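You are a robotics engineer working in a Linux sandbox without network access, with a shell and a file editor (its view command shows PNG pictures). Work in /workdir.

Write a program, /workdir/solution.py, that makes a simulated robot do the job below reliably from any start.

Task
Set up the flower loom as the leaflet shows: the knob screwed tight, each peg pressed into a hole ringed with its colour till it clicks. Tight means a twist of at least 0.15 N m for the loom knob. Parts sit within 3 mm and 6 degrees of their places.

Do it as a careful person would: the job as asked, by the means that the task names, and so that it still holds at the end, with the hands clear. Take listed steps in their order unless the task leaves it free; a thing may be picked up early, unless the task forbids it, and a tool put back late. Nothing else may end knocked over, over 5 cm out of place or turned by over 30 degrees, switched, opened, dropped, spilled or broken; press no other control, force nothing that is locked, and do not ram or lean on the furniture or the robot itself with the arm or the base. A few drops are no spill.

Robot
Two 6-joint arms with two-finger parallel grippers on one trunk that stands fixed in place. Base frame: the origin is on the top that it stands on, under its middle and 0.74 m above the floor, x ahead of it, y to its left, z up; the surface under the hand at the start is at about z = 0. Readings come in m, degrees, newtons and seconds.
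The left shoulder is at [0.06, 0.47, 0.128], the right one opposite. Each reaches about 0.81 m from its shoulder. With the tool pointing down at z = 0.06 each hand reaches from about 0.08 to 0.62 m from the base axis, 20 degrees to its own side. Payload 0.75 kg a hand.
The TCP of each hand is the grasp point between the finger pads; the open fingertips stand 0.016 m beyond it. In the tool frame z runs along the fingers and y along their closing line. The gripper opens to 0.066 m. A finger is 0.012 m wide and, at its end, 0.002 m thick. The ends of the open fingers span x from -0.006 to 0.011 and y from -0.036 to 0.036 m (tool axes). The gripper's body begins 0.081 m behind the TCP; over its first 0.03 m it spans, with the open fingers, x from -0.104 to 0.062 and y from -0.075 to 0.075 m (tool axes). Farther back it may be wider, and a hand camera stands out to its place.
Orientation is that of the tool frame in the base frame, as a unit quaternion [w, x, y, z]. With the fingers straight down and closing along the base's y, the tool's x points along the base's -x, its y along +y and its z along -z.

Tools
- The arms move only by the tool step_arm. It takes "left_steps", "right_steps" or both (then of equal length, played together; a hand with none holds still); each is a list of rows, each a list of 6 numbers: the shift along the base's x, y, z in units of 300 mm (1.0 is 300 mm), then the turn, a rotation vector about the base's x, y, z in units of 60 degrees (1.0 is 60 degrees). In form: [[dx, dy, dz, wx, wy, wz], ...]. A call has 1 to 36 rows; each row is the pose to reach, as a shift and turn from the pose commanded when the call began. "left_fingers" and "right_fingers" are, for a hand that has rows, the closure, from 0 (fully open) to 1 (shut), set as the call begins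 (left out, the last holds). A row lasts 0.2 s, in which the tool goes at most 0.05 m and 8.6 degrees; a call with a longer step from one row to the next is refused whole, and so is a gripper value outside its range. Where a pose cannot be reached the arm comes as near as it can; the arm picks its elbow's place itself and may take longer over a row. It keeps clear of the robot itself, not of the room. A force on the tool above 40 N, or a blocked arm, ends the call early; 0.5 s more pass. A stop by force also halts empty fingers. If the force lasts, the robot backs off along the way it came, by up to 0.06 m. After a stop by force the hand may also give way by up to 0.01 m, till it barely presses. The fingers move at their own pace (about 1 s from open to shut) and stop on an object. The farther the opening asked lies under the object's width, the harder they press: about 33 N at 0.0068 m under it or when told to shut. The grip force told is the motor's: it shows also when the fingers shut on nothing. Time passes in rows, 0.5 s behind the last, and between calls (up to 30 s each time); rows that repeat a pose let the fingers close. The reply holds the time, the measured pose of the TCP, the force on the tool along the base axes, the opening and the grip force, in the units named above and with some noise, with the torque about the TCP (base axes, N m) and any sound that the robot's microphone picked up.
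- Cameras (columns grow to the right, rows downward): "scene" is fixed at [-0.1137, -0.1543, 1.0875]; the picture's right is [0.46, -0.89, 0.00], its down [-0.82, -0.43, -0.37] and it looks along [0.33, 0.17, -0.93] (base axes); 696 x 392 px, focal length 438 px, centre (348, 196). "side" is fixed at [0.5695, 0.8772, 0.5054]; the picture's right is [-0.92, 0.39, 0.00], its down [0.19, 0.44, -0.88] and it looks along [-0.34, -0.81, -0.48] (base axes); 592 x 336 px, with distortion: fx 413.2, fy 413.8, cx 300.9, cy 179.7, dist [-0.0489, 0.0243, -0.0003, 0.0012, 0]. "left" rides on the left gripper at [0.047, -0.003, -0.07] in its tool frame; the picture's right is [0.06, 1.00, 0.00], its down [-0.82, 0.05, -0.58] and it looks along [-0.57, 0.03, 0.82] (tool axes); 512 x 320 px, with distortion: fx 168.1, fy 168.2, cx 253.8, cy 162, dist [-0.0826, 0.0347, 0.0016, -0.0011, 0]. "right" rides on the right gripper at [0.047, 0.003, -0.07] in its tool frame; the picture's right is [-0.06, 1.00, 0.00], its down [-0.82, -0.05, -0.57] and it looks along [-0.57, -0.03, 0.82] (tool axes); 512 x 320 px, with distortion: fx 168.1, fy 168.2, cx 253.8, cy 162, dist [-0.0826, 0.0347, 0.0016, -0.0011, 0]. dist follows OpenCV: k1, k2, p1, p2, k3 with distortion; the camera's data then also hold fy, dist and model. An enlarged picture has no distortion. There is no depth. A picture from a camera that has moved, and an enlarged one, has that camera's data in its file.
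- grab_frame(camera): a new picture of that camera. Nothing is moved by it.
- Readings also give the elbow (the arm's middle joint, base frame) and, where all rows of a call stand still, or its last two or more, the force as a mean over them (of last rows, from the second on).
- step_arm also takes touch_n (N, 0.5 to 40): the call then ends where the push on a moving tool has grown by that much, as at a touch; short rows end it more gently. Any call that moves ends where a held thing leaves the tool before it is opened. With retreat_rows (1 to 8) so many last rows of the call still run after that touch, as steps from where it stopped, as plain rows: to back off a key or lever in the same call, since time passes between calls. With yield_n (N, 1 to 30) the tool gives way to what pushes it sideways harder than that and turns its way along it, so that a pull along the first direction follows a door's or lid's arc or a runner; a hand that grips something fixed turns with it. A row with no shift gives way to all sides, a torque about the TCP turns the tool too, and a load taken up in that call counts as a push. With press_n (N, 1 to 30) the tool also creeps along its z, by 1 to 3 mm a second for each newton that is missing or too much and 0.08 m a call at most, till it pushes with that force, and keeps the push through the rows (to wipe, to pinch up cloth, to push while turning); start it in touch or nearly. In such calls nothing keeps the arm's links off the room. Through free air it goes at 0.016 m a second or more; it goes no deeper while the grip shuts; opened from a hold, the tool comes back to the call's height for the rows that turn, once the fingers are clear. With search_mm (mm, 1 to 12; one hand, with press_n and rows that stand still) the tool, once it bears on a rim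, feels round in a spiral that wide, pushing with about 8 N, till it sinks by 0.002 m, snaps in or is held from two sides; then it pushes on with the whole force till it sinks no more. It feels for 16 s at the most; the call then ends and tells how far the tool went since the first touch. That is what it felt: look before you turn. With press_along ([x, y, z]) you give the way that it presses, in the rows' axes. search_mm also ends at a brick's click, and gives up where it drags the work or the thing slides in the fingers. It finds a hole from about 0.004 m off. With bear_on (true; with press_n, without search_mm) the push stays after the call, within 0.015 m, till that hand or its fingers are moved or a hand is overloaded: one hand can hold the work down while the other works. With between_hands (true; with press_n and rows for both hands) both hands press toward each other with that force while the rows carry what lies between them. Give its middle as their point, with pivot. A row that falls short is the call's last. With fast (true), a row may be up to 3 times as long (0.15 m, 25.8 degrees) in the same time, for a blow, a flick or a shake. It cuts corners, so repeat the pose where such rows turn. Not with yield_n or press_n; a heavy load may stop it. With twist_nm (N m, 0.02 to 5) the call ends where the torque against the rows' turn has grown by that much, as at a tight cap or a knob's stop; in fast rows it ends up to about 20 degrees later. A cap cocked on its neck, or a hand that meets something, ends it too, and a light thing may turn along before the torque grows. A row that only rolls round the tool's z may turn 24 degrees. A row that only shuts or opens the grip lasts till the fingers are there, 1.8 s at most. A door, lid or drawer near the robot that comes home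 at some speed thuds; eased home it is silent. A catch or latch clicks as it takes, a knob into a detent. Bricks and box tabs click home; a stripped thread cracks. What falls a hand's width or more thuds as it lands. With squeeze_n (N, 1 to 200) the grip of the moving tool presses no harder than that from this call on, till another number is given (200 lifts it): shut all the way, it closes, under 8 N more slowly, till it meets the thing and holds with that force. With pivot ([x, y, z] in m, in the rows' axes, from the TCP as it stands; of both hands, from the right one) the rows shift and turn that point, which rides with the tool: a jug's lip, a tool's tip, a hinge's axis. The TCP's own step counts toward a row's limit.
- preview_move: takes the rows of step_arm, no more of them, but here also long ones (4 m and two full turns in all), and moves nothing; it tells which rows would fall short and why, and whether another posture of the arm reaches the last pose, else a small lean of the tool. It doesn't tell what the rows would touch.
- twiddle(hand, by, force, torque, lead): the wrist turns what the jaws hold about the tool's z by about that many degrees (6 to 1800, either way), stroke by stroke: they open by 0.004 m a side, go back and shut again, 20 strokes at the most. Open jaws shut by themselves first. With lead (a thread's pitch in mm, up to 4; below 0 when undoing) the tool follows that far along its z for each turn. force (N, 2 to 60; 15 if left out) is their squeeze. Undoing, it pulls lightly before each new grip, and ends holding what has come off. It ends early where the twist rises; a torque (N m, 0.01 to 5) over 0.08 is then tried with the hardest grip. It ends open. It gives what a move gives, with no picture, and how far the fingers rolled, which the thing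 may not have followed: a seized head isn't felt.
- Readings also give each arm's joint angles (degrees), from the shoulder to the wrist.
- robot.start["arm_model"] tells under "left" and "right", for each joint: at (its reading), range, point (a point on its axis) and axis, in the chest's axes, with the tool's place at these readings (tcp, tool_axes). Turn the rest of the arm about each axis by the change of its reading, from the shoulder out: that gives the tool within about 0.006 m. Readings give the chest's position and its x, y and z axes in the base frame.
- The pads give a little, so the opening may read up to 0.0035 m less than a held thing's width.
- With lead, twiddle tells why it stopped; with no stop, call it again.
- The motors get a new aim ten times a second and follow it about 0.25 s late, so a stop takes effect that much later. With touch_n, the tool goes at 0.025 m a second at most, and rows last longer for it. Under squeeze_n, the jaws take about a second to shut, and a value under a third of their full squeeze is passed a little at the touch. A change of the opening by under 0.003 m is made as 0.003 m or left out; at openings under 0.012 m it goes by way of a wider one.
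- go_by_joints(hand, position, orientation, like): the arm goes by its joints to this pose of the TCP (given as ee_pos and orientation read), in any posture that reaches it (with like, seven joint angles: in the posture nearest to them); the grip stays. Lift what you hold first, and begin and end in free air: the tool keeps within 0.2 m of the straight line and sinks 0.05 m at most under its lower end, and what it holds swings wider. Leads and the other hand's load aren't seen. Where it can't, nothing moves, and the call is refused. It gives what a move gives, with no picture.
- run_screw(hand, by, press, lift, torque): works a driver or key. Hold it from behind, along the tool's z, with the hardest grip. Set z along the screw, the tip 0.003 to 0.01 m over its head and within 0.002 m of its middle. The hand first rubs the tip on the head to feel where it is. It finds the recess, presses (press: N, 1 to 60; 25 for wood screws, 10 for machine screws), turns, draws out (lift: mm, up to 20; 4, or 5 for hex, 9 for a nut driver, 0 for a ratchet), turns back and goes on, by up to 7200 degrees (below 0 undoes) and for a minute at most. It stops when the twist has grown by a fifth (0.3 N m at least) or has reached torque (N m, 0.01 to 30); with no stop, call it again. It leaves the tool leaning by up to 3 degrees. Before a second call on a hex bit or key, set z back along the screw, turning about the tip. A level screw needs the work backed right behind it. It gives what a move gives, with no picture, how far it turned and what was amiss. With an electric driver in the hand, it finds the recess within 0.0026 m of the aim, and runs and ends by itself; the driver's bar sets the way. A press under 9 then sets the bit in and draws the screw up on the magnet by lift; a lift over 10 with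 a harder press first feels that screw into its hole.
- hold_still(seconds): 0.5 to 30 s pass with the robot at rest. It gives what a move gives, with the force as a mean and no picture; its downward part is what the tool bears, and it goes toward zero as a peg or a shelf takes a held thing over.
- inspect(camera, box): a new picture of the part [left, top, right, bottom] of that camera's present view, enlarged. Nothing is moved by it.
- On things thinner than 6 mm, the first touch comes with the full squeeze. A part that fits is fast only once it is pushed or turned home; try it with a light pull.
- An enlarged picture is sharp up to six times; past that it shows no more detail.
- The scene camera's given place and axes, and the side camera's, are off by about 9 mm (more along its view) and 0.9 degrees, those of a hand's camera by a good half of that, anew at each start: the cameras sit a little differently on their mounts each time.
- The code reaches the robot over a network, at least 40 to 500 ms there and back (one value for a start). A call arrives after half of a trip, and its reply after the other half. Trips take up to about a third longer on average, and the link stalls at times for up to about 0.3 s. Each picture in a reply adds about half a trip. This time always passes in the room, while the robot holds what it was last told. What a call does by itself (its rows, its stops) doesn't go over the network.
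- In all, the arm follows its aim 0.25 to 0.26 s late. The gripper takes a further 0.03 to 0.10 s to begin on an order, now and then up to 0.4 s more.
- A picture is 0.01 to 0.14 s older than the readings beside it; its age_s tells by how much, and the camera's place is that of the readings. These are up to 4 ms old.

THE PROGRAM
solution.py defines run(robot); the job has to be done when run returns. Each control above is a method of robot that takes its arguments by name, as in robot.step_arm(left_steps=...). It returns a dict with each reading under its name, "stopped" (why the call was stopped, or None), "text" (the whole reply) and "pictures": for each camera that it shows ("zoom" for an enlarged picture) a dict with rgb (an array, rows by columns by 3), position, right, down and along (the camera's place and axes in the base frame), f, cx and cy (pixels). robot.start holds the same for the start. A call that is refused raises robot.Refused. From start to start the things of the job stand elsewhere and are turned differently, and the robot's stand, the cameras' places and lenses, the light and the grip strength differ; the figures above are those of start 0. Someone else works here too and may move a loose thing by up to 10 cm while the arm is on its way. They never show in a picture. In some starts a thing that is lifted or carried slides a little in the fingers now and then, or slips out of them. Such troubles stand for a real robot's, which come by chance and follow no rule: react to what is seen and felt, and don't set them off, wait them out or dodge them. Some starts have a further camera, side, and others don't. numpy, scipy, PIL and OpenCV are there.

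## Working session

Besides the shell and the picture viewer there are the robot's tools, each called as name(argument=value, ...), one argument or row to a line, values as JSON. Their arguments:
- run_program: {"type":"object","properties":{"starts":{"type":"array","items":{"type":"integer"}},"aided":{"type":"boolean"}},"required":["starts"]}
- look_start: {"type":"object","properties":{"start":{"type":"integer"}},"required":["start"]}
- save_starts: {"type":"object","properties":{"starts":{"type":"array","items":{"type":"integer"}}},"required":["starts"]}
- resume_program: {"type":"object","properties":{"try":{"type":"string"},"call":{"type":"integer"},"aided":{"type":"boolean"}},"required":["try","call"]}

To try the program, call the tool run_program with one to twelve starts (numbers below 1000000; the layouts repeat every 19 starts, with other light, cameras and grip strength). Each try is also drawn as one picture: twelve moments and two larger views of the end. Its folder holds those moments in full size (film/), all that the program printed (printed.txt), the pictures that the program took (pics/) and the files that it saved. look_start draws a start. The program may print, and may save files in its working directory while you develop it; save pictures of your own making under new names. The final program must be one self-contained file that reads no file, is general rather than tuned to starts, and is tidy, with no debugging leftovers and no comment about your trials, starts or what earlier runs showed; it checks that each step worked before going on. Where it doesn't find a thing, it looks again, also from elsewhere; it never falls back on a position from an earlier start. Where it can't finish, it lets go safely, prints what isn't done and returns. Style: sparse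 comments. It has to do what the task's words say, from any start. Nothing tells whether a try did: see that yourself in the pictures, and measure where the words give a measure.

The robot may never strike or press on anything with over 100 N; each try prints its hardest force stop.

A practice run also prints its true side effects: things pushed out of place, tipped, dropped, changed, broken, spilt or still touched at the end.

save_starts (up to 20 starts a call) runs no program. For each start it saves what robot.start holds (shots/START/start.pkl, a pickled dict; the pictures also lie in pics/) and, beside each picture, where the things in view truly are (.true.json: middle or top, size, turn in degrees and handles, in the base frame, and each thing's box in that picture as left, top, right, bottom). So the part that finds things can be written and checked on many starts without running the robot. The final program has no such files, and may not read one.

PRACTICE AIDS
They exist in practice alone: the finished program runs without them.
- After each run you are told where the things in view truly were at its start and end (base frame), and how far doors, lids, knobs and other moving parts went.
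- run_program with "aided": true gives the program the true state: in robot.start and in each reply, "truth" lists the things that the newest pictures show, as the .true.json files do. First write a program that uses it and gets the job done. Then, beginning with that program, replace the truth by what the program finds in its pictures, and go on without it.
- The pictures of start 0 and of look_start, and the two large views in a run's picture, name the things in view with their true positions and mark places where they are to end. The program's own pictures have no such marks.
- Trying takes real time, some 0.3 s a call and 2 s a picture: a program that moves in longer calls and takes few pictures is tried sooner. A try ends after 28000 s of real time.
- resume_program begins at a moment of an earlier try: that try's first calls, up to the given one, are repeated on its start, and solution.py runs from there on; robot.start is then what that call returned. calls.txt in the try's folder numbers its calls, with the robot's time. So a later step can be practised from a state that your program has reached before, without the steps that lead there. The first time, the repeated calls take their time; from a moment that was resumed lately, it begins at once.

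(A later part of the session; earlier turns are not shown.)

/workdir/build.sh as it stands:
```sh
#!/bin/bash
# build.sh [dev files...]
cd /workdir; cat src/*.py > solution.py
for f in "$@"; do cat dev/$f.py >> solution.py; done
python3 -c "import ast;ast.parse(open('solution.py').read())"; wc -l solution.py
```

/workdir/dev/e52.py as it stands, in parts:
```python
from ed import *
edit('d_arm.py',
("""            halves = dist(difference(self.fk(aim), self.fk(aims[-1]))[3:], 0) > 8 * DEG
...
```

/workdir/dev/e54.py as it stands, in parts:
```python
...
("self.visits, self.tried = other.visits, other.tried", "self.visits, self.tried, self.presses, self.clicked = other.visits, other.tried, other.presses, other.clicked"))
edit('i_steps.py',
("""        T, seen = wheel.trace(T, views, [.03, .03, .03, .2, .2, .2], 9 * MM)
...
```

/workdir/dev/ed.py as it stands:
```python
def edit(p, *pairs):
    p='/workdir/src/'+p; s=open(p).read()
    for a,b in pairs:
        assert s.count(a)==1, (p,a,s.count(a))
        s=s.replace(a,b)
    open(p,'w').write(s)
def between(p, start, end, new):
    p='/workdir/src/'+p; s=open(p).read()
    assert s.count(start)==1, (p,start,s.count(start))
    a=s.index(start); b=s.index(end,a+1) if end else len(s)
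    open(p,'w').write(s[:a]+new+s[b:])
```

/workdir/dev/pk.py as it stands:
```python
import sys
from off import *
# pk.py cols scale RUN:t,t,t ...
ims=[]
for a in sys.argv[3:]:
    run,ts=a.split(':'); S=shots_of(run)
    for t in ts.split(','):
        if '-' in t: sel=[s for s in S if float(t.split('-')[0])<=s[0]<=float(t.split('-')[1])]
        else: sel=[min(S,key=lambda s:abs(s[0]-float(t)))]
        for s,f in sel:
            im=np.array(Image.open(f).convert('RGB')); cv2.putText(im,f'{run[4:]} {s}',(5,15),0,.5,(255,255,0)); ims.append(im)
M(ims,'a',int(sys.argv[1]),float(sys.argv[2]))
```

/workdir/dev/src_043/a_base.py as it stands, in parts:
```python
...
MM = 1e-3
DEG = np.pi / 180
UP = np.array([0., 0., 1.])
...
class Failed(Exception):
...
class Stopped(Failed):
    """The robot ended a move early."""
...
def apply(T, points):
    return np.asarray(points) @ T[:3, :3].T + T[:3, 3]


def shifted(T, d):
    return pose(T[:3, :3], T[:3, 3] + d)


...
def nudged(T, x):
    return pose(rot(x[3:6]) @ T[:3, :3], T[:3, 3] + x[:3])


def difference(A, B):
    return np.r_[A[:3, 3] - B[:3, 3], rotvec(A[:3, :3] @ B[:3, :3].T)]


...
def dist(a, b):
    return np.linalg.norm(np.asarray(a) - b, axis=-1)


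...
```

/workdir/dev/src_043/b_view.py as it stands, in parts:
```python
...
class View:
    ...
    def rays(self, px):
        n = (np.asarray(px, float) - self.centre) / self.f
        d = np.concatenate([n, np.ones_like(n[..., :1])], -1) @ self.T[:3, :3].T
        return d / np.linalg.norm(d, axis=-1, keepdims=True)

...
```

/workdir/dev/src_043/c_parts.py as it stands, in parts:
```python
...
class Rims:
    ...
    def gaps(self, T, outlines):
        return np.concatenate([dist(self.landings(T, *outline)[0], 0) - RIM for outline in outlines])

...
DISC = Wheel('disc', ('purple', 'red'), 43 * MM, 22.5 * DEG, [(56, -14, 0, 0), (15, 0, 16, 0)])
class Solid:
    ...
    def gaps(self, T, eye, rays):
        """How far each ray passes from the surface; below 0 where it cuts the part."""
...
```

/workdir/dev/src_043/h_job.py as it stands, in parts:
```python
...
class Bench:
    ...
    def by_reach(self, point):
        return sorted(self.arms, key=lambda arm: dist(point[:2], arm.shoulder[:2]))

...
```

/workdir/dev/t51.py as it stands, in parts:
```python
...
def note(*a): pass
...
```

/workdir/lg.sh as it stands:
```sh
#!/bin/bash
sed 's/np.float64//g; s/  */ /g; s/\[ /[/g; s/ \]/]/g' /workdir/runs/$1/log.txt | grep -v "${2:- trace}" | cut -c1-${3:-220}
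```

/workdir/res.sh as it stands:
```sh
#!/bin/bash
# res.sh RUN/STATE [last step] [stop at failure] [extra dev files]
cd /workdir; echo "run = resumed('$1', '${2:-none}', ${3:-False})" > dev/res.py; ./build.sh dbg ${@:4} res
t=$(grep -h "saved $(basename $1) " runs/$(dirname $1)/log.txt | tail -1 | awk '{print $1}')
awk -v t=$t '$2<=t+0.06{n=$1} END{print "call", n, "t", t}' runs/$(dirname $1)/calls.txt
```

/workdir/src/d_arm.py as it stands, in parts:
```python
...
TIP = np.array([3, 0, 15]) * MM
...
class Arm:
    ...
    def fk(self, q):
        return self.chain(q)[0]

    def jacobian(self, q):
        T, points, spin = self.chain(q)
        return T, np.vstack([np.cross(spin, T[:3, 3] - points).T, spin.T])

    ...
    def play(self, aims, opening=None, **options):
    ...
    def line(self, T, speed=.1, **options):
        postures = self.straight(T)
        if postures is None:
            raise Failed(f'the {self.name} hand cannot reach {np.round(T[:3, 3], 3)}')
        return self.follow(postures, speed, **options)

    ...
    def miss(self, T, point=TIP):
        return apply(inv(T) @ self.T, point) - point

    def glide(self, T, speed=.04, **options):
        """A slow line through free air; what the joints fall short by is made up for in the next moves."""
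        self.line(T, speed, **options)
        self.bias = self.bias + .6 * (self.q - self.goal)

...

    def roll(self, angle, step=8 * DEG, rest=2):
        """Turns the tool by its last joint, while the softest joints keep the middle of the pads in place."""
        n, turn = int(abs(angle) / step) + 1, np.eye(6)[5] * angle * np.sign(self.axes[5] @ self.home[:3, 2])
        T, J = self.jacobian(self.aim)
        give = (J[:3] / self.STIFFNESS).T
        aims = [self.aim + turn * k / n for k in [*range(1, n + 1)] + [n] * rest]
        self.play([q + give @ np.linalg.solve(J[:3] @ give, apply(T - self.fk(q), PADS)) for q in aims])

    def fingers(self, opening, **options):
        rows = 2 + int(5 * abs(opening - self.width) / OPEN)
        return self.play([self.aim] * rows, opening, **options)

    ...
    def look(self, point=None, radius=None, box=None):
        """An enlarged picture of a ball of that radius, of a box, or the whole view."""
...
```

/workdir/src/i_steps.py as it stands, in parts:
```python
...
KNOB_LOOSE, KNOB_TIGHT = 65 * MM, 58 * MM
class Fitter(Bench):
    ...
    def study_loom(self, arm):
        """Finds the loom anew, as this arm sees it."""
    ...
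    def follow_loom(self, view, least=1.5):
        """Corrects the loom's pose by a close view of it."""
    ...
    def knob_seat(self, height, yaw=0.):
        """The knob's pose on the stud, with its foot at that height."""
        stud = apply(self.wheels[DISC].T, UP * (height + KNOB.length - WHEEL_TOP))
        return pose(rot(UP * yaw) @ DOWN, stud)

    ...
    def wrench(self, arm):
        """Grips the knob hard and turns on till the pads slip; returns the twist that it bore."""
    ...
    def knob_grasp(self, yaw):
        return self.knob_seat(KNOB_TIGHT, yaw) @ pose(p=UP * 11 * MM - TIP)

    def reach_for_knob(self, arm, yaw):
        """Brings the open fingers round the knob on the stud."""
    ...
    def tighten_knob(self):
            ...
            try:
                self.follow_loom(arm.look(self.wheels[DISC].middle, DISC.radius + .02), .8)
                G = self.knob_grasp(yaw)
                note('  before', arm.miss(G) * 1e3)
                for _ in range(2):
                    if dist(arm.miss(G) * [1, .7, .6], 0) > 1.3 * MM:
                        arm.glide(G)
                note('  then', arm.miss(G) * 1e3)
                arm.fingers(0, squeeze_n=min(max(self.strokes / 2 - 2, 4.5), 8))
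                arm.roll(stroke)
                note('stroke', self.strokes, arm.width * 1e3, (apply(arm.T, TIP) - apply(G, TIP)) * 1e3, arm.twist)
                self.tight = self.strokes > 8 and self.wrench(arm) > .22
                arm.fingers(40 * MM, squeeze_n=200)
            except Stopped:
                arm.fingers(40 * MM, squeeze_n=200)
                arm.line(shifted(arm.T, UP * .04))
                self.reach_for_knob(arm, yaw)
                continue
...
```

View /workdir/v/a.png

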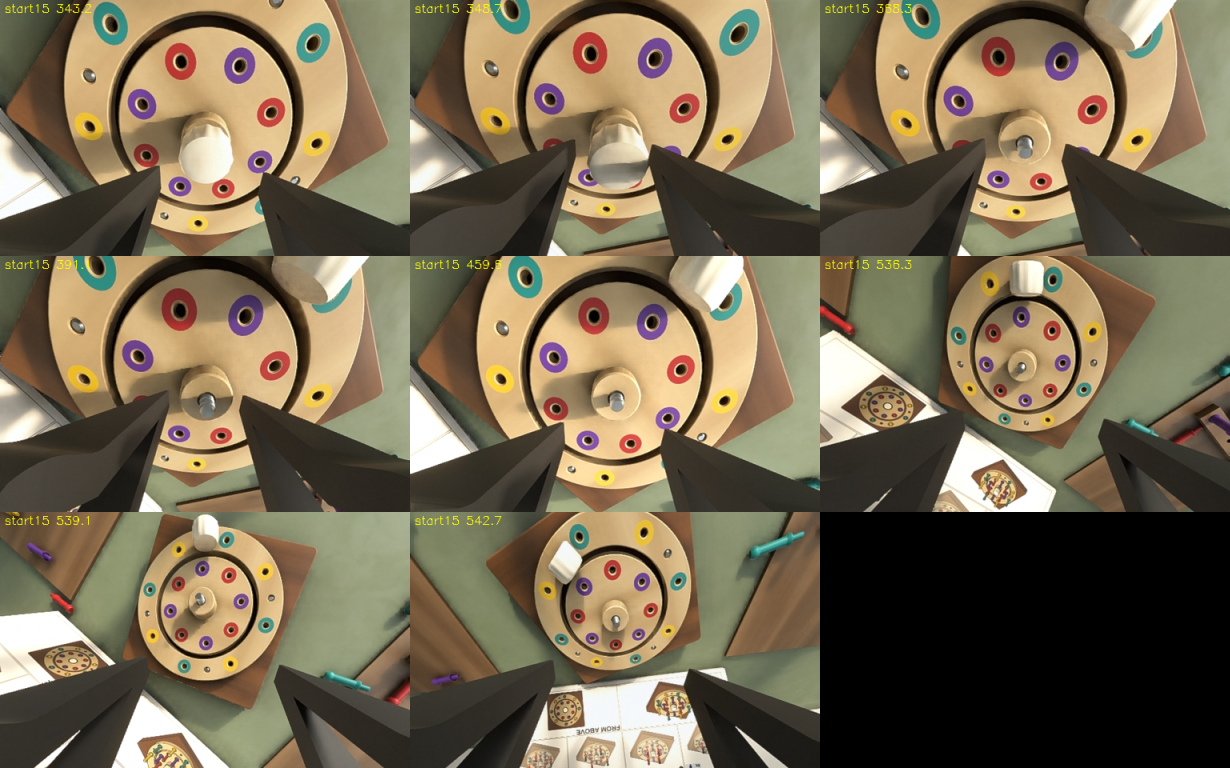

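```bash
cd /workdir/dev && python3 - <<'E'
from ed import *
edit('d_arm.py',("    def roll(self","""    def relax(self, force):
        \"\"\"Takes back the lead on friction, towards which the joints would creep, and leaves a slight push instead.\"\"\"
        self.play([self.aim - self.slack + self.jacobian(self.q)[1][:3].T @ force / self.STIFFNESS])

    def roll(self"""))
edit('i_steps.py',("""                arm.fingers(0, squeeze_n=min(max(self.strokes / 2 - 2, 4.5), 8))
""","""                arm.relax(-1.5 * UP)
                arm.fingers(0, squeeze_n=min(max(self.strokes / 2 - 2, 4.5), 8))
                if arm.width < 20 * MM:
                    raise Stopped('the fingers missed the knob')
"""))
E
cd ..; ./res.sh 045_start15/knob "screw the knob tight" False
```

```text
2350 solution.py
call 191 t 335.1
```

```bash
cd /workdir; ./build.sh dbg x_last; cat > ks.sh <<'E'
#!/bin/bash
# ks.sh RUNPREFIX : knob strokes
for d in /workdir/runs/$1*; do r=$(basename $d); echo $r; ./lg.sh $r | awk '/STEP screw/{f=1} /saved screw/{f=0} f' | tr -d '[]' | awk '/follow/{f=sprintf("%.0f,%.0f",$3,$4)} /stroke/{printf "[%s|%.0f,%.0f,%.0f] ",f,$5,$6,$7} /wrench/{printf "W%s ",$(NF-1)} /STOP/{printf "STOP%s ",$7} /FAILED/{printf "FAIL "} END{print ""}'; done
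E
chmod +x ks.sh; ./ks.sh 045
```

```text
2350 solution.py
045_start15
[-0,0|-1,-1,6] [0,-0|-4,0,-8] [-0,1|-1,2,2] [-1,1|-1,1,3] STOP26 FAIL STOP3 FAIL FAIL FAIL FAIL FAIL FAIL FAIL 
045_start19
[-0,-0|-1,-0,2] [0,0|-0,0,-2] [0,-1|-2,0,-1] [0,-0|-1,0,-2] [0,-0|-0,0,-2] [0,-0|-2,-0,-3] [0,-1|1,-1,-0] [1,-4|-3,0,-1] [0,-0|-1,0,-1] W4.9 [0,0|-2,-0,2] W-1. [0,1|-3,-1,-7] W21.1 
045_start20
[-0,-0|0,0,-3] [0,0|0,0,2] [0,0|-1,2,-3] [-0,-0|0,-2,1] [-0,-2|1,-2,4] [-1,-1|-0,-4,2] [-1,-4|-1,1,1] [-0,-1|-0,-3,-3] [-1,-2|-0,-1,-2] W5.4 [-1,-1|6,-3,4] STOP2 [0,-0|-0,-1,-3] W29.6 
045_start22
[-0,-0|0,-1,-3] [-0,-1|1,-3,0] [-1,-2|0,-3,1] [-1,-2|0,-2,0] [-1,-2|1,-2,1] [0,-1|1,-1,1] [-0,-1|-0,0,2] [-0,-0|-0,-0,-0] [-0,-1|0,-4,-2] W9.3 [-0,-3|0,-2,-0] W27.4 
045_start23
[-0,-0|0,-0,-4] [-0,-0|-1,-2,-0] [-1,-2|-1,-1,1] [-0,-1|-0,-4,2] [-1,-2|-0,-1,-1] [-0,-0|-0,-1,-1] [-0,-1|-1,-1,-0] [-1,-0|1,-3,-0] [-1,-0|1,-3,1] W3.8 [-1,-1|2,-2,1] W35. 
045_start25
[0,0|1,-4,-4] [-1,-2|0,-4,1] [-0,-3|-0,-0,1] STOP30 [0,0|1,-2,-3] [-0,-2|1,-2,1] [-0,-1|-0,1,0] [-0,0|1,-4,-6] [-0,-3|-0,-1,0] W-1.7 [0,-2|2,1,3] W33.1 
```

run_program(
  starts=[20,22,23,25,15,27],
)

```text
start 20: the program ran to its end; ended at 641 s after 275 calls; force stops 0; side effects: none; picture: runs/046_start20/film.png
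truly, at the start (base frame, m): loom base middle [0.293, -0.001, 0.035], turned 27.0 degrees; loom ring middle [0.413, 0.32, 0.013], turned -90.0 degrees; loom disc middle [0.421, -0.233, 0.021], turned -147.0 degrees; loom knob middle [0.24, -0.404, 0.013], turned -12.0 degrees; loom peg middle [0.147, -0.26, 0.006], turned 47.0 degrees; loom peg middle [0.285, 0.207, 0.01], turned -76.0 degrees; loom peg middle [0.202, 0.239, 0.006], turned 165.0 degrees; loom peg middle [0.491, -0.355, 0.012], turned 61.0 degrees; loom peg middle [0.24, 0.392, 0.032], turned -90.0 degrees; loom peg middle [0.255, -0.193, 0.012], turned 86.0 degrees; loom peg middle [0.5, -0.398, 0.01], turned -84.0 degrees; loom peg middle [0.297, 0.433, 0.009], turned 135.0 degrees; loom peg middle [0.087, 0.202, 0.006], turned -17.0 degrees; loom peg middle [0.326, -0.176, 0.008], turned 100.0 degrees; loom peg middle [0.258, 0.35, 0.03], turned 91.0 degrees; loom peg middle [0.199, -0.29, 0.006], turned 76.0 degrees
truly, at the end (base frame, m): loom base middle [0.289, -0.014, 0.035], turned 27.0 degrees; loom ring middle [0.289, -0.013, 0.035], turned -153.0 degrees; loom disc middle [0.289, -0.013, 0.043], turned -153.0 degrees; loom knob middle [0.289, -0.014, 0.068], turned 63.0 degrees; loom peg middle [0.147, -0.26, 0.006], turned 47.0 degrees; loom peg middle [0.285, 0.207, 0.01], turned -75.0 degrees; loom peg middle [0.202, 0.239, 0.006], turned 165.0 degrees; loom peg middle [0.491, -0.355, 0.012], turned 61.0 degrees; loom peg middle [0.24, 0.392, 0.032], turned -90.0 degrees; loom peg middle [0.255, -0.193, 0.012], turned 86.0 degrees; loom peg middle [0.5, -0.398, 0.01], turned -84.0 degrees; loom peg middle [0.297, 0.433, 0.009], turned 135.0 degrees; loom peg middle [0.087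, 0.202, 0.006], turned -17.0 degrees; loom peg middle [0.326, -0.176, 0.008], turned 100.0 degrees; loom peg middle [0.258, 0.35, 0.03], turned 91.0 degrees; loom peg middle [0.199, -0.29, 0.006], turned 76.0 degrees

start 22: the program ran to its end; ended at 669 s after 326 calls; force stops 0; side effects: none; picture: runs/046_start22/film.png
truly, at the start (base frame, m): loom base middle [0.213, -0.037, 0.035], turned -7.0 degrees; loom ring middle [0.456, 0.326, 0.013], turned 128.0 degrees; loom disc middle [0.411, -0.275, 0.021], turned 177.0 degrees; loom knob middle [0.296, -0.227, 0.014], turned 179.0 degrees; loom peg middle [0.045, -0.162, 0.006], turned -32.0 degrees; loom peg middle [0.269, 0.213, 0.012], turned -6.0 degrees; loom peg middle [0.079, 0.187, 0.006], turned 91.0 degrees; loom peg middle [0.396, -0.447, 0.01], turned -14.0 degrees; loom peg middle [0.246, 0.376, 0.012], turned -86.0 degrees; loom peg middle [0.415, -0.407, 0.012], turned 154.0 degrees; loom peg middle [0.264, -0.469, 0.006], turned -122.0 degrees; loom peg middle [0.164, 0.377, 0.006], turned -107.0 degrees; loom peg middle [0.124, 0.202, 0.006], turned 121.0 degrees; loom peg middle [0.465, -0.41, 0.01], turned -59.0 degrees; loom peg middle [0.242, 0.215, 0.032], turned -91.0 degrees; loom peg middle [0.069, -0.239, 0.006], turned -149.0 degrees
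truly, at the end (base frame, m): loom base middle [0.209, -0.051, 0.035], turned -8.0 degrees; loom ring middle [0.209, -0.05, 0.035], turned 82.0 degrees; loom disc middle [0.209, -0.05, 0.043], turned -99.0 degrees; loom knob middle [0.209, -0.051, 0.068], turned -18.0 degrees; loom peg middle [0.045, -0.162, 0.006], turned -32.0 degrees; loom peg middle [0.269, 0.213, 0.012], turned -6.0 degrees; loom peg middle [0.079, 0.187, 0.006], turned 91.0 degrees; loom peg middle [0.396, -0.447, 0.01], turned -14.0 degrees; loom peg middle [0.246, 0.376, 0.012], turned -86.0 degrees; loom peg middle [0.415, -0.407, 0.012], turned 154.0 degrees; loom peg middle [0.264, -0.469, 0.006], turned -122.0 degrees; loom peg middle [0.164, 0.377, 0.006], turned -107.0 degrees; loom peg middle [0.124, 0.202, 0.006], turned 121.0 degrees; loom peg middle [0.465, -0.41, 0.01], turned -59.0 degrees; loom peg middle [0.242, 0.215, 0.032], turned -91.0 degrees; loom peg middle [0.069, -0.239, 0.006], turned -149.0 degrees
Could not put on the knob this time: the knob is not where it was.

start 23: the program ran to its end; ended at 762 s after 351 calls; force stops 0; side effects: none; picture: runs/046_start23/film.png
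truly, at the start (base frame, m): loom base middle [0.321, -0.025, 0.035], turned -85.0 degrees; loom ring middle [0.366, 0.355, 0.013], turned 68.0 degrees; loom disc middle [0.358, -0.229, 0.021], turned -4.0 degrees; loom knob middle [0.303, -0.452, 0.014], turned 152.0 degrees; loom peg middle [0.129, -0.219, 0.006], turned -129.0 degrees; loom peg middle [0.35, 0.215, 0.012], turned -162.0 degrees; loom peg middle [0.158, 0.28, 0.008], turned 144.0 degrees; loom peg middle [0.191, -0.191, 0.006], turned 114.0 degrees; loom peg middle [0.215, 0.296, 0.012], turned 6.0 degrees; loom peg middle [0.304, -0.372, 0.012], turned 117.0 degrees; loom peg middle [0.263, -0.419, 0.012], turned 38.0 degrees; loom peg middle [0.299, 0.215, 0.012], turned -14.0 degrees; loom peg middle [0.01, 0.249, 0.006], turned 168.0 degrees; loom peg middle [0.237, -0.457, 0.008], turned -133.0 degrees; loom peg middle [0.251, 0.195, 0.01], turned -52.0 degrees; loom peg middle [0.004, -0.302, 0.006], turned 105.0 degrees
truly, at the end (base frame, m): loom base middle [0.313, -0.04, 0.035], turned -88.0 degrees; loom ring middle [0.314, -0.039, 0.035], turned 2.0 degrees; loom disc middle [0.314, -0.039, 0.043], turned 2.0 degrees; loom knob middle [0.313, -0.04, 0.068], turned -156.0 degrees; loom peg middle [0.129, -0.219, 0.006], turned -129.0 degrees; loom peg middle [0.35, 0.215, 0.012], turned -162.0 degrees; loom peg middle [0.158, 0.28, 0.008], turned 144.0 degrees; loom peg middle [0.191, -0.191, 0.006], turned 114.0 degrees; loom peg middle [0.215, 0.296, 0.012], turned 6.0 degrees; loom peg middle [0.304, -0.372, 0.012], turned 117.0 degrees; loom peg middle [0.263, -0.419, 0.012], turned 38.0 degrees; loom peg middle [0.299, 0.215, 0.012], turned -14.0 degrees; loom peg middle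 [0.01, 0.249, 0.006], turned 168.0 degrees; loom peg middle [0.237, -0.457, 0.008], turned -134.0 degrees; loom peg middle [0.251, 0.195, 0.01], turned -52.0 degrees; loom peg middle [0.004, -0.302, 0.006], turned 105.0 degrees

start 25: the program ran to its end; ended at 562 s after 286 calls; force stops 0; side effects: none; picture: runs/046_start25/film.png
truly, at the start (base frame, m): loom base middle [0.241, -0.004, 0.035], turned 172.0 degrees; loom ring middle [0.449, 0.403, 0.013], turned 119.0 degrees; loom disc middle [0.445, -0.204, 0.021], turned 23.0 degrees; loom knob middle [0.463, -0.34, 0.016], turned -114.0 degrees; loom peg middle [0.105, -0.231, 0.006], turned -69.0 degrees; loom peg middle [0.208, 0.392, 0.006], turned 169.0 degrees; loom peg middle [0.117, 0.24, 0.006], turned -67.0 degrees; loom peg middle [0.342, -0.292, 0.012], turned 86.0 degrees; loom peg middle [0.378, 0.211, 0.01], turned -78.0 degrees; loom peg middle [0.391, -0.3, 0.012], turned 1.0 degrees; loom peg middle [0.328, -0.349, 0.012], turned 63.0 degrees; loom peg middle [0.363, 0.247, 0.012], turned -56.0 degrees; loom peg middle [0.224, 0.145, 0.006], turned 88.0 degrees; loom peg middle [0.393, -0.356, 0.012], turned 147.0 degrees; loom peg middle [0.312, 0.283, 0.012], turned 3.0 degrees; loom peg middle [0.173, -0.207, 0.006], turned 26.0 degrees
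truly, at the end (base frame, m): loom base middle [0.239, -0.012, 0.035], turned 171.0 degrees; loom ring middle [0.239, -0.011, 0.035], turned 81.0 degrees; loom disc middle [0.239, -0.011, 0.043], turned 81.0 degrees; loom knob middle [0.239, -0.012, 0.068], turned 99.0 degrees; loom peg middle [0.105, -0.231, 0.006], turned -69.0 degrees; loom peg middle [0.208, 0.392, 0.006], turned 169.0 degrees; loom peg middle [0.117, 0.24, 0.006], turned -67.0 degrees; loom peg middle [0.342, -0.291, 0.012], turned 86.0 degrees; loom peg middle [0.378, 0.211, 0.01], turned -78.0 degrees; loom peg middle [0.391, -0.3, 0.012], turned 1.0 degrees; loom peg middle [0.328, -0.349, 0.012], turned 63.0 degrees; loom peg middle [0.363, 0.247, 0.012], turned -56.0 degrees; loom peg middle [0.224, 0.145, 0.006], turned 88.0 degrees; loom peg middle [0.393, -0.356, 0.012], turned 147.0 degrees; loom peg middle [0.312, 0.283, 0.012], turned 3.0 degrees; loom peg middle [0.173, -0.207, 0.006], turned 26.0 degrees

start 15: the program ran to its end; ended at 637 s after 325 calls; force stops 0; side effects: none; picture: runs/046_start15/film.png
truly, at the start (base frame, m): loom base middle [0.396, 0.019, 0.035], turned 111.0 degrees; loom ring middle [0.465, 0.356, 0.013], turned 17.0 degrees; loom disc middle [0.384, -0.256, 0.021], turned -54.0 degrees; loom knob middle [0.322, -0.377, 0.016], turned -77.0 degrees; loom peg middle [0.058, -0.178, 0.006], turned -146.0 degrees; loom peg middle [0.24, 0.434, 0.009], turned 114.0 degrees; loom peg middle [0.23, 0.203, 0.006], turned -87.0 degrees; loom peg middle [0.216, -0.396, 0.01], turned -121.0 degrees; loom peg middle [0.352, 0.209, 0.01], turned -118.0 degrees; loom peg middle [0.464, -0.365, 0.012], turned -167.0 degrees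; loom peg middle [0.286, -0.173, 0.008], turned 17.0 degrees; loom peg middle [0.262, 0.281, 0.012], turned 0.0 degrees; loom peg middle [0.133, 0.199, 0.006], turned -49.0 degrees; loom peg middle [0.524, -0.197, 0.006], turned 4.0 degrees; loom peg middle [0.284, 0.248, 0.032], turned -90.0 degrees; loom peg middle [0.1, -0.227, 0.006], turned 165.0 degrees
truly, at the end (base frame, m): loom base middle [0.392, 0.021, 0.035], turned 109.0 degrees; loom ring middle [0.392, 0.022, 0.035], turned 19.0 degrees; loom disc middle [0.392, 0.022, 0.043], turned -71.0 degrees; loom knob middle [0.392, 0.021, 0.068], turned -101.0 degrees; loom peg middle [0.058, -0.178, 0.006], turned -146.0 degrees; loom peg middle [0.24, 0.434, 0.009], turned 139.0 degrees; loom peg middle [0.23, 0.203, 0.006], turned -87.0 degrees; loom peg middle [0.216, -0.396, 0.01], turned -121.0 degrees; loom peg middle [0.353, 0.209, 0.01], turned -119.0 degrees; loom peg middle [0.464, -0.365, 0.012], turned -167.0 degrees; loom peg middle [0.286, -0.173, 0.008], turned 17.0 degrees; loom peg middle [0.263, 0.281, 0.012], turned 0.0 degrees; loom peg middle [0.133, 0.199, 0.006], turned -49.0 degrees; loom peg middle [0.524, -0.197, 0.006], turned 4.0 degrees; loom peg middle [0.284, 0.248, 0.032], turned -90.0 degrees; loom peg middle [0.1, -0.227, 0.006], turned 165.0 degrees
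Could not put on the ring this time: the ring was not seen in the hand.

start 27: the program ran to its end; ended at 716 s after 333 calls; force stops 0; side effects: none; picture: runs/046_start27/film.png
truly, at the start (base frame, m): loom base middle [0.389, -0.062, 0.035], turned 10.0 degrees; loom ring middle [0.424, 0.315, 0.013], turned 23.0 degrees; loom disc middle [0.429, -0.314, 0.021], turned 77.0 degrees; loom knob middle [0.359, -0.48, 0.016], turned 153.0 degrees; loom peg middle [0.11, -0.28, 0.006], turned -27.0 degrees; loom peg middle [0.358, 0.178, 0.012], turned 55.0 degrees; loom peg middle [0.116, 0.124, 0.006], turned 116.0 degrees; loom peg middle [0.322, -0.349, 0.012], turned 1.0 degrees; loom peg middle [0.235, 0.335, 0.008], turned 143.0 degrees; loom peg middle [0.5, -0.499, 0.006], turned -83.0 degrees; loom peg middle [0.215, -0.444, 0.006], turned -171.0 degrees; loom peg middle [0.457, 0.11, 0.01], turned -22.0 degrees; loom peg middle [0.168, 0.147, 0.006], turned 98.0 degrees; loom peg middle [0.401, -0.448, 0.012], turned -60.0 degrees; loom peg middle [0.316, 0.164, 0.012], turned -155.0 degrees; loom peg middle [0.175, -0.27, 0.006], turned 56.0 degrees
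truly, at the end (base frame, m): loom base middle [0.377, -0.076, 0.035], turned 7.0 degrees; loom ring middle [0.377, -0.076, 0.035], turned 7.0 degrees; loom disc middle [0.377, -0.076, 0.043], turned 97.0 degrees; loom knob middle [0.377, -0.076, 0.068], turned 138.0 degrees; loom peg middle [0.11, -0.28, 0.006], turned -27.0 degrees; loom peg middle [0.358, 0.178, 0.012], turned 55.0 degrees; loom peg middle [0.116, 0.124, 0.006], turned 116.0 degrees; loom peg middle [0.322, -0.349, 0.012], turned -2.0 degrees; loom peg middle [0.235, 0.335, 0.008], turned 144.0 degrees; loom peg middle [0.5, -0.499, 0.006], turned -83.0 degrees; loom peg middle [0.215, -0.444, 0.006], turned -171.0 degrees; loom peg middle [0.457, 0.11, 0.01], turned -21.0 degrees; loom peg middle [0.168, 0.147, 0.006], turned 98.0 degrees; loom peg middle [0.399, -0.446, 0.012], turned 120.0 degrees; loom peg middle [0.316, 0.164, 0.012], turned -155.0 degrees; loom peg middle [0.175, -0.27, 0.006], turned 56.0 degrees
```

```bash
cd /workdir; ./ks.sh 046
```

```text
046_start15
[0,0|-2,-0,-0] [0,0|-3,-0,-2] [0,-0|-3,-1,0] [1,-0|-1,-0,3] [-0,-0|-4,0,-2] [-0,1|-5,1,-3] [-1,2|-4,0,-4] [-1,1|-2,0,-3] [-0,0|-3,0,-0] W0.6 [-1,1|-3,0,-2] W41.7 
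046_start20
[0,0|-0,-2,-1] [-1,-2|-0,-1,-1] [-1,-1|0,-2,-2] [-0,-2|-1,1,-2] [0,-0|-1,-0,-2] [-0,-1|-1,0,-2] [-0,-1|-0,-2,0] [-1,-2|1,-4,0] [-0,-2|-0,-0,-1] W5.2 [-0,-1|-0,1,2] W28.6 
046_start22
[0,0|0,-2,-1] [-1,-2|1,-2,-2] [-0,-1|0,-2,-1] [-0,-1|0,-1,-0] [-0,-1|1,-2,-0] [-0,-1|0,-2,-1] [-0,-2|1,-1,-1] [0,-0|0,-4,-0] [-1,-3|0,-1,-0] W4. [-1,-1|2,-2,0] W38.9 
046_start23
[-0,-0|0,-2,-1] [-0,-0|-1,0,-1] [0,-0|-1,-1,-1] [-0,-0|-1,0,-1] [-0,-0|-2,-1,-3] [-1,-2|-1,-1,-2] [-0,-1|-1,0,-2] [0,-0|-1,-1,-3] [-1,-1|-1,0,0] W8.7 STOP32 STOP13 [-0,-0|0,-2,0] W31.7 
046_start25
[-0,0|0,-0,1] [-0,-0|-0,-0,0] [0,-1|0,-2,-2] [-0,-1|0,-2,-2] [-1,-2|-0,-1,-1] [-0,-2|0,0,-1] [0,0|-0,0,-0] [-0,-0|0,-2,-2] [-1,-2|0,1,-2] W3.2 [0,0|1,-1,2] W5.9 [0,-0|-0,1,-0] W31.1 
046_start27
[-0,0|0,-2,-2] [-1,-1|1,-1,-1] [-0,-0|-0,-3,-3] [-2,-2|1,-4,-3] [-1,-2|1,-3,-1] [-1,-1|1,0,0] [-0,-0|1,-1,-1] [-1,-0|1,-4,1] [-1,-2|2,-1,1] W5.5 [0,0|5,-7,-0] STOP5 [0,-0|1,-2,-1] W35.2 STOP22 [-0,0|1,-3,-0] W29.7 
```

```bash
cd /workdir/dev && python3 - <<'E'
from ed import *
between('i_steps.py','    def tighten_knob',None,'''    def close_on_knob(self, arm, yaw, squeeze):
        self.follow_loom(arm.look(self.wheels[DISC].middle, DISC.radius + .02), .8)
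        for _ in range(2):
            if dist(arm.miss(self.knob_grasp(yaw)) * [1, .7, .6], 0) > 1.3 * MM:
                arm.glide(self.knob_grasp(yaw))
        arm.relax(-1.5 * UP)
        arm.fingers(0, squeeze_n=squeeze)
        if arm.width < 20 * MM:
            raise Stopped('the fingers missed the knob')

    def tighten_knob(self):
        """Runs the knob down with a grip so light that it slips before the loom turns, and tries now and then to tighten it."""
        arm, stroke = self.by_reach(self.knob.middle)[0], 240 * DEG
        yaw = np.arctan2(*(self.knob.middle - arm.shoulder)[1::-1]) + stroke / 2
        self.reach_for_knob(arm, yaw)
        for _ in range(24):
            self.strokes += 1
            try:
                self.close_on_knob(arm, yaw, np.clip(self.strokes / 3, 4.5, 8))
                if self.strokes > 10 and self.strokes % 2:
                    self.tight = self.wrench(arm) > .22
                else:
                    arm.roll(stroke)
                    note('stroke', self.strokes, arm.width * 1e3, (apply(arm.T - self.knob_grasp(yaw), TIP)) * 1e3, arm.twist)
                arm.fingers(40 * MM, squeeze_n=200)
            except Stopped:
                arm.fingers(40 * MM, squeeze_n=200)
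                arm.line(shifted(arm.T, UP * .04))
                self.reach_for_knob(arm, yaw)
                continue
            if self.tight:
                arm.line(shifted(arm.T, UP * .04))
                self.knob.T = self.knob_seat(KNOB_TIGHT)
                return self.study_loom(arm)
            arm.roll(difference(self.knob_grasp(yaw), arm.fk(arm.goal))[3:] @ -UP % -(2 * np.pi))
        raise Failed('the knob does not get tight')
''')
E
cd ..; ./lg.sh 046_start15 "xxxx" | awk '/STEP put on the ring/{f=1} /saved ring/{f=0} f' | cut -c1-130 | head -24; ./lg.sh 046_start22 | awk '/stock/{print} /STEP put on the knob/{f=1} /saved knob/{f=0} f' | cut -c1-130;  ./lg.sh 045_start25 | awk '/STEP put on the disc/{f=1} /saved disc/{f=0} f' | cut -c1-130 | head -20
```

```text
 135.1 STEP put on the ring
 166.5 base left 2 [397.9 16.3 -1.1] 20.5 0.94
 173.9 trace 16 [11 12 12 12 12 12 12 11]
 173.9 studied ring [469.3 354. 20.] 0.11 17.3
 178.0 trace 4 [0 12 12 5 0 12 12 0]
 185.4 take ring [-0.2 0.7 -0.2] width 25.5 [0.5 0.9 0.7]
 187.6 trace 2 [0 4 12 0 0 0 0 0]
 187.6 FAILED Failed('the ring was not seen in the hand')
 205.0 STEP put on the ring
 211.0 base left 2 [397.9 16.3 -1.7] 20.57 0.94
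 218.4 trace 15 [12 12 12 12 12 12 12 9]
 218.4 studied ring [474.3 355.5 20.] 0.2 19.45
 223.0 trace 4 [0 12 12 5 0 12 12 0]
 231.6 take ring [0.3 0.4 0.1] width 25.8 [0.5 0.7 0.9]
 234.1 trace 2 [0 12 12 0 0 0 0 0]
 234.1 in hand [1.6 0.7 0.1 0.1 -0. 1.1]
 239.9 trace 2 [0 12 12 0 0 0 1 0]
 239.9 in hand [0.1 0. -0.1 0. -0.1 0.1]
 242.3 trace 2 [0 12 12 0 0 0 1 0]
 242.3 in hand [0. 0. -0. -0. -0. 0.]
 245.8 set_on 7.0 [0.3 0.3 7.4] [0.2 -1.5 2.1] 
 247.4 set_on -4.0 [0. 0.4 2.4] [2.5 -2. 15.] 
 257.8 trace 16 [10 12 12 12 12 12 12 11]
 257.8 studied ring [397.8 16.9 42.8] 0.17 20.78
 142.5 stock [4, 4, 4, 4] [302.4 -228.2 13.7]
 286.7 STEP put on the knob
 291.9 studied ring [219.3 -39.3 43.2] 0.15 -7.2
 291.9 studied disc [219.5 -39.4 43.1] 0.2 105.09
 303.4 knob 3 [302.9 -228.9 13.6] [12.5 -38.2 -91.6] 0.69
 303.4 knob [302.7 -228.6 13.3] [-0.6 -32. -94.7] 2.32
 308.5 FAILED Lost('the knob is not where it was')
 313.9 STEP look round
 387.0 studied ring [219.2 -39.4 43.3] 0.09 -7.18
 387.0 studied disc [219.5 -39.6 43.5] 0.2 105.08
 387.0 stock [4, 4, 4, 4] [225.6 -175.6 10.5]
 387.0 stock [4, 4, 4, 4] [225.6 -175.6 10.5]
 387.0 saved look_round_387 call 210
 387.0 STEP put on the knob
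 392.2 studied ring [219.3 -39.5 43.2] 0.02 -7.2
 392.2 studied disc [219.5 -39.7 43.3] 0.05 105.08
 407.0 knob 3 [226.6 -175.4 10.6] [23.8 -13. -96.3] 0.74
 407.0 knob [226. -175.1 10.1] [-0.2 -0.1 -100.] 2.27
 421.3 take knob [-0.2 1. 0.7] width 26.6 [0.4 1.1 1.6]
 429.0 follow [-0.3 0.5 0.2 -0. 0. -0.]
 437.6 press 2 [-0.5 -0.3 -0.] [-1.2 -0.9 7.] 26.6 
 437.6 knob at [-0.5 -0.4 -0.]
 212.9 STEP put on the disc
 223.7 studied ring [238.3 -6.7 44.1] 0.34 -8.22
 229.2 studied disc [442.6 -206.1 19.8] 0.39 44.92
 239.7 take disc [0.1 1.2 -0.4] width 29.0 [0.1 0.8 -0.1]
 242.1 STOPPED step_arm stopped in row 8 (right hand): the held thing left the tool; the commanded pose is now the measured one
 242.1 FAILED Stopped('the right arm was stopped: stopped in row 8 (right hand): the held thing left the tool; the commanded pose 
 243.1 FAILED Lost('the disc slipped out of the right hand')
 249.8 STEP look round
 328.9 studied ring [238.3 -6.8 44.] 0.47 -8.23
 328.9 stock [4, 4, 4, 4] [460.9 -341.9 14.9]
 328.9 saved look_round_328 call 183
 328.9 STEP put on the disc
 333.7 studied ring [238.3 -6.7 44.1] 0.21 -8.23
 339.1 studied disc [441.5 -206.9 20.3] 0.44 44.5
 349.6 take disc [-0.1 0.4 0.2] width 29.0 [0.2 0.5 1.1]
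 351.7 in hand [0.5 0.3 -0.2 0.4 -0.7 0.]
 356.8 in hand [0. 0. -0.1 -0.1 0. 0.]
 358.7 in hand [0. 0. 0. 0. 0. 0.]
 358.7 follow [-0.4 0.1 -0.9 0. -0.2 0.]
 362.1 set_on 23.0 [0.2 0.5 23.3] [-0.3 1.8 3.2] 
```

```bash
cd /workdir/dev && python3 - <<'E'
from ed import *
between('c_parts.py','        if sum(len(index) for _, index, _ in whole) > 2:','        for band in (2.2','''        few = sum(len(index) for _, index, _ in whole) < 3
        steps = np.linspace(-reach, reach, 2 * int(reach / (1.5 * MM)) + 1)
        guesses = [np.array([a, b, 0, 0, 0, 0]) for a in steps for b in steps if few]
        if whole:
            misses = lambda x: np.concatenate([self.misses(nudged(start, x), *sighting) for sighting in whole] + [.15 * x / give])
            guesses.append(least_squares(misses, np.zeros(6), x_scale=give, loss='soft_l1', f_scale=.3).x)
        sparse = [(eye, rays[::len(rays) // 250 + 1], colour) for eye, rays, colour in edges]
        x = max(guesses, key=lambda x: np.exp(-(self.gaps(nudged(start, x), sparse) / MM) ** 2).sum())
''')
E
cd ..; cat dev/x_k4.py; ls runs | grep "^03[6-9]"; ls runs/038_start0; for r in runs/04[0-6]*; do grep -h " knob \[" $r/log.txt | sed 's/  */ /g' | awk '{printf "%s ", $NF}'; done; echo;  for r in runs/04[0-6]*; do grep -h " knob [23] " $r/log.txt | awk '{printf "%s ", $NF}'; done; echo; for r in runs/04[0-6]*; do grep -h "take knob" $r/log.txt | sed 's/.*width //' | awk '{printf "%s ", $1}'; done
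```

```text
def _truth(J):
    tr = J.robot.grab_frame(camera='scene').get('truth', [])
    k = [np.array(t['centre']) for t in tr if 'knob' in t['name']]; d = [np.array(t['centre']) for t in tr if 'disc' in t['name']]
    return (k[0] - d[0] - [0, 0, .032]) * 1e3 if k and d else None
def _set_on(self, arm, seat, entry, point, heights, **kw):
    for a in [(0,0),(1,0),(-1,0),(0,1),(0,-1),(2,0),(-2,0),(0,2),(0,-2),(3,0),(0,3),(-3,0),(0,0)]:
        aside = np.array([*a, 0]) * MM
        over = lambda height: shifted(seat, rot(UP * yaw_of(arm.T)) @ aside + UP * height) @ inv(arm.grip)
        at = lambda: rot(-UP * yaw_of(arm.T)) @ (apply(arm.T @ arm.grip, point) - apply(seat, point)) * 1e3
        arm.line_up(over(entry + 4 * MM), -UP, .7 * MM, apply(arm.grip, point))
        note('aside', a, at(), _truth(self))
        arm.line(over(1 * MM), .03)
        out = [at()]
        for f in (2, 4):
            T = over(max(out[-1][2] * MM - 3 * MM, 0))
            arm.lean(arm.polished(arm.ik(T, DEG), T), -f * UP, 3, .7 * DEG)
            out.append(at())
        note('    ', *out, _truth(self), arm.force, arm.width * 1e3, arm.heard)
        arm.look(self.wheels[DISC].middle + UP * .03, .04)
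        arm.line(over(entry + 14 * MM), .06, rest=3)
        note('    up', at())
        self.follow_loom(arm.look(self.wheels[DISC].middle, DISC.radius + .02))
        seat = self.knob_seat(KNOB_LOOSE, yaw_of(seat @ pose(DOWN)))
    raise SystemExit
Fitter.set_on = _set_on
036_start3
037_start3
038_start0
038_start1
038_start2
038_start4
038_start5
038_start9
039_start2
calls.txt
disc.pkl
film
film.png
knob.pkl
log.txt
look_round_130.pkl
look_round_403.pkl
look_round_502.pkl
look_round_596.pkl
look_round_692.pkl
look_round_791.pkl
pics
printed.txt
ring.pkl
solution.py
2.4 0.2] 2.2 0.5] 1.98 -0.2] 2.32 0.6] 2.15 0.1] 2.31 0.6] 2.41 -0.7] 2.25 0.3] 2.17 0.5] 2.2 ] 2.27 0.1] 2.36 0.7] 2.31 0.2] 2.11 0.8] 2.29 0.4] 2.07 ] 2.2 0.7] 2.09 0.3] 2.15 -0.1] 2.21 -0.5] 0.85 0.77 0.99 0.3] 2.14 0.9] 2.18 -0.4] 2.26 2.19 1.4] 2.05 0.2] 2.19 -0.2] 2.22 1.2] 2.12 0.6] 2.32 2.27 1.6] 2.08 0.6] 2.16 -0.3] 2.12 ] 
0.81 0.84 0.84 0.82 0.86 0.81 0.78 0.85 0.83 0.82 0.79 0.77 0.81 0.86 0.7 0.88 0.82 0.86 0.84 0.82 0.63 0.22 0.7 0.86 0.86 0.69 0.78 0.88 0.82 0.82 0.87 0.69 0.74 0.88 0.82 0.83 
26.9 26.6 26.8 30.7 26.8 27.0 26.6 26.7 26.7 26.9 26.9 26.7 26.6 27.0 26.8 27.0 26.5 26.8 27.0 26.6 21.6 26.8 27.0 26.8 27.0 26.5 26.6 27.0 26.6 27.0 26.6 27.0 
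```

```bash
cd /workdir; for r in 038_start0 038_start2 038_start9; do ./lg.sh $r | grep " knob [23] \| knob \[\|stock" | cut -c1-90 | head -7; done
```

```text
 130.8 stock [4, 4, 4, 4] [455.2 -322.4 13.6]
 285.6 knob 3 [455.5 -322.5 14.6] [1.1 4. -99.9] 0.86
 296.1 take knob [0.5 0.3 0.2] width 27.0 [0.7 0.4 0.6]
 403.3 stock [4, 4, 4, 4] [279.9 -288.4 15.7]
 425.0 knob 3 [280.7 -291.2 27.1] [87.8 0.1 -47.9] 0.5
 502.1 stock [4, 4, 4, 4] [279. -251.5 15.1]
 523.6 knob 3 [279.8 -243. 24.2] [14.8 -61. -77.8] 0.62
 145.6 stock [4, 4, 4, 4] [335.4 -340.9 10.4]
 303.2 knob 3 [335.6 -341.2 15.1] [-1.4 -1.1 -100.] 0.8
 314.9 take knob [-0.4 0.2 -0.9] width 26.9 [-0.4 -0.2 -0.7]
 430.0 stock [4, 4, 4, 4] [301.6 93.4 15.1]
 453.9 knob 3 [303.3 102.9 20.7] [45.7 -84.1 29.] 0.23
 535.6 stock [4, 4, 4, 4] [305.8 96.1 15.1]
 559.5 knob 3 [307.8 102.5 24.8] [-29.8 -75.6 -58.2] 0.22
 132.8 stock [4, 4, 4, 4] [311.7 -389.8 14.7]
 291.1 knob 3 [311.8 -389.5 15.3] [26.6 8.9 -96.] 0.79
 304.6 take knob [-0.6 1. 0.9] width 26.7 [-0.8 -0.2 1.2]
 406.0 stock [4, 4, 4, 4] [300.3 -121.1 13.5]
 426.7 knob 3 [299.6 -126.4 13.5] [16. 40.1 -90.2] 0.67
 499.4 stock [4, 4, 4, 4] [299.9 -119.8 13.9]
 520.0 knob 3 [299.8 -126.3 13.7] [20.9 39.8 -89.3] 0.66
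```

```bash
cd /workdir; python3 dev/pk.py 3 0.7 038_start9:412-427 038_start2:442-454 038_start0:414-425
```

```text
(no output)
```

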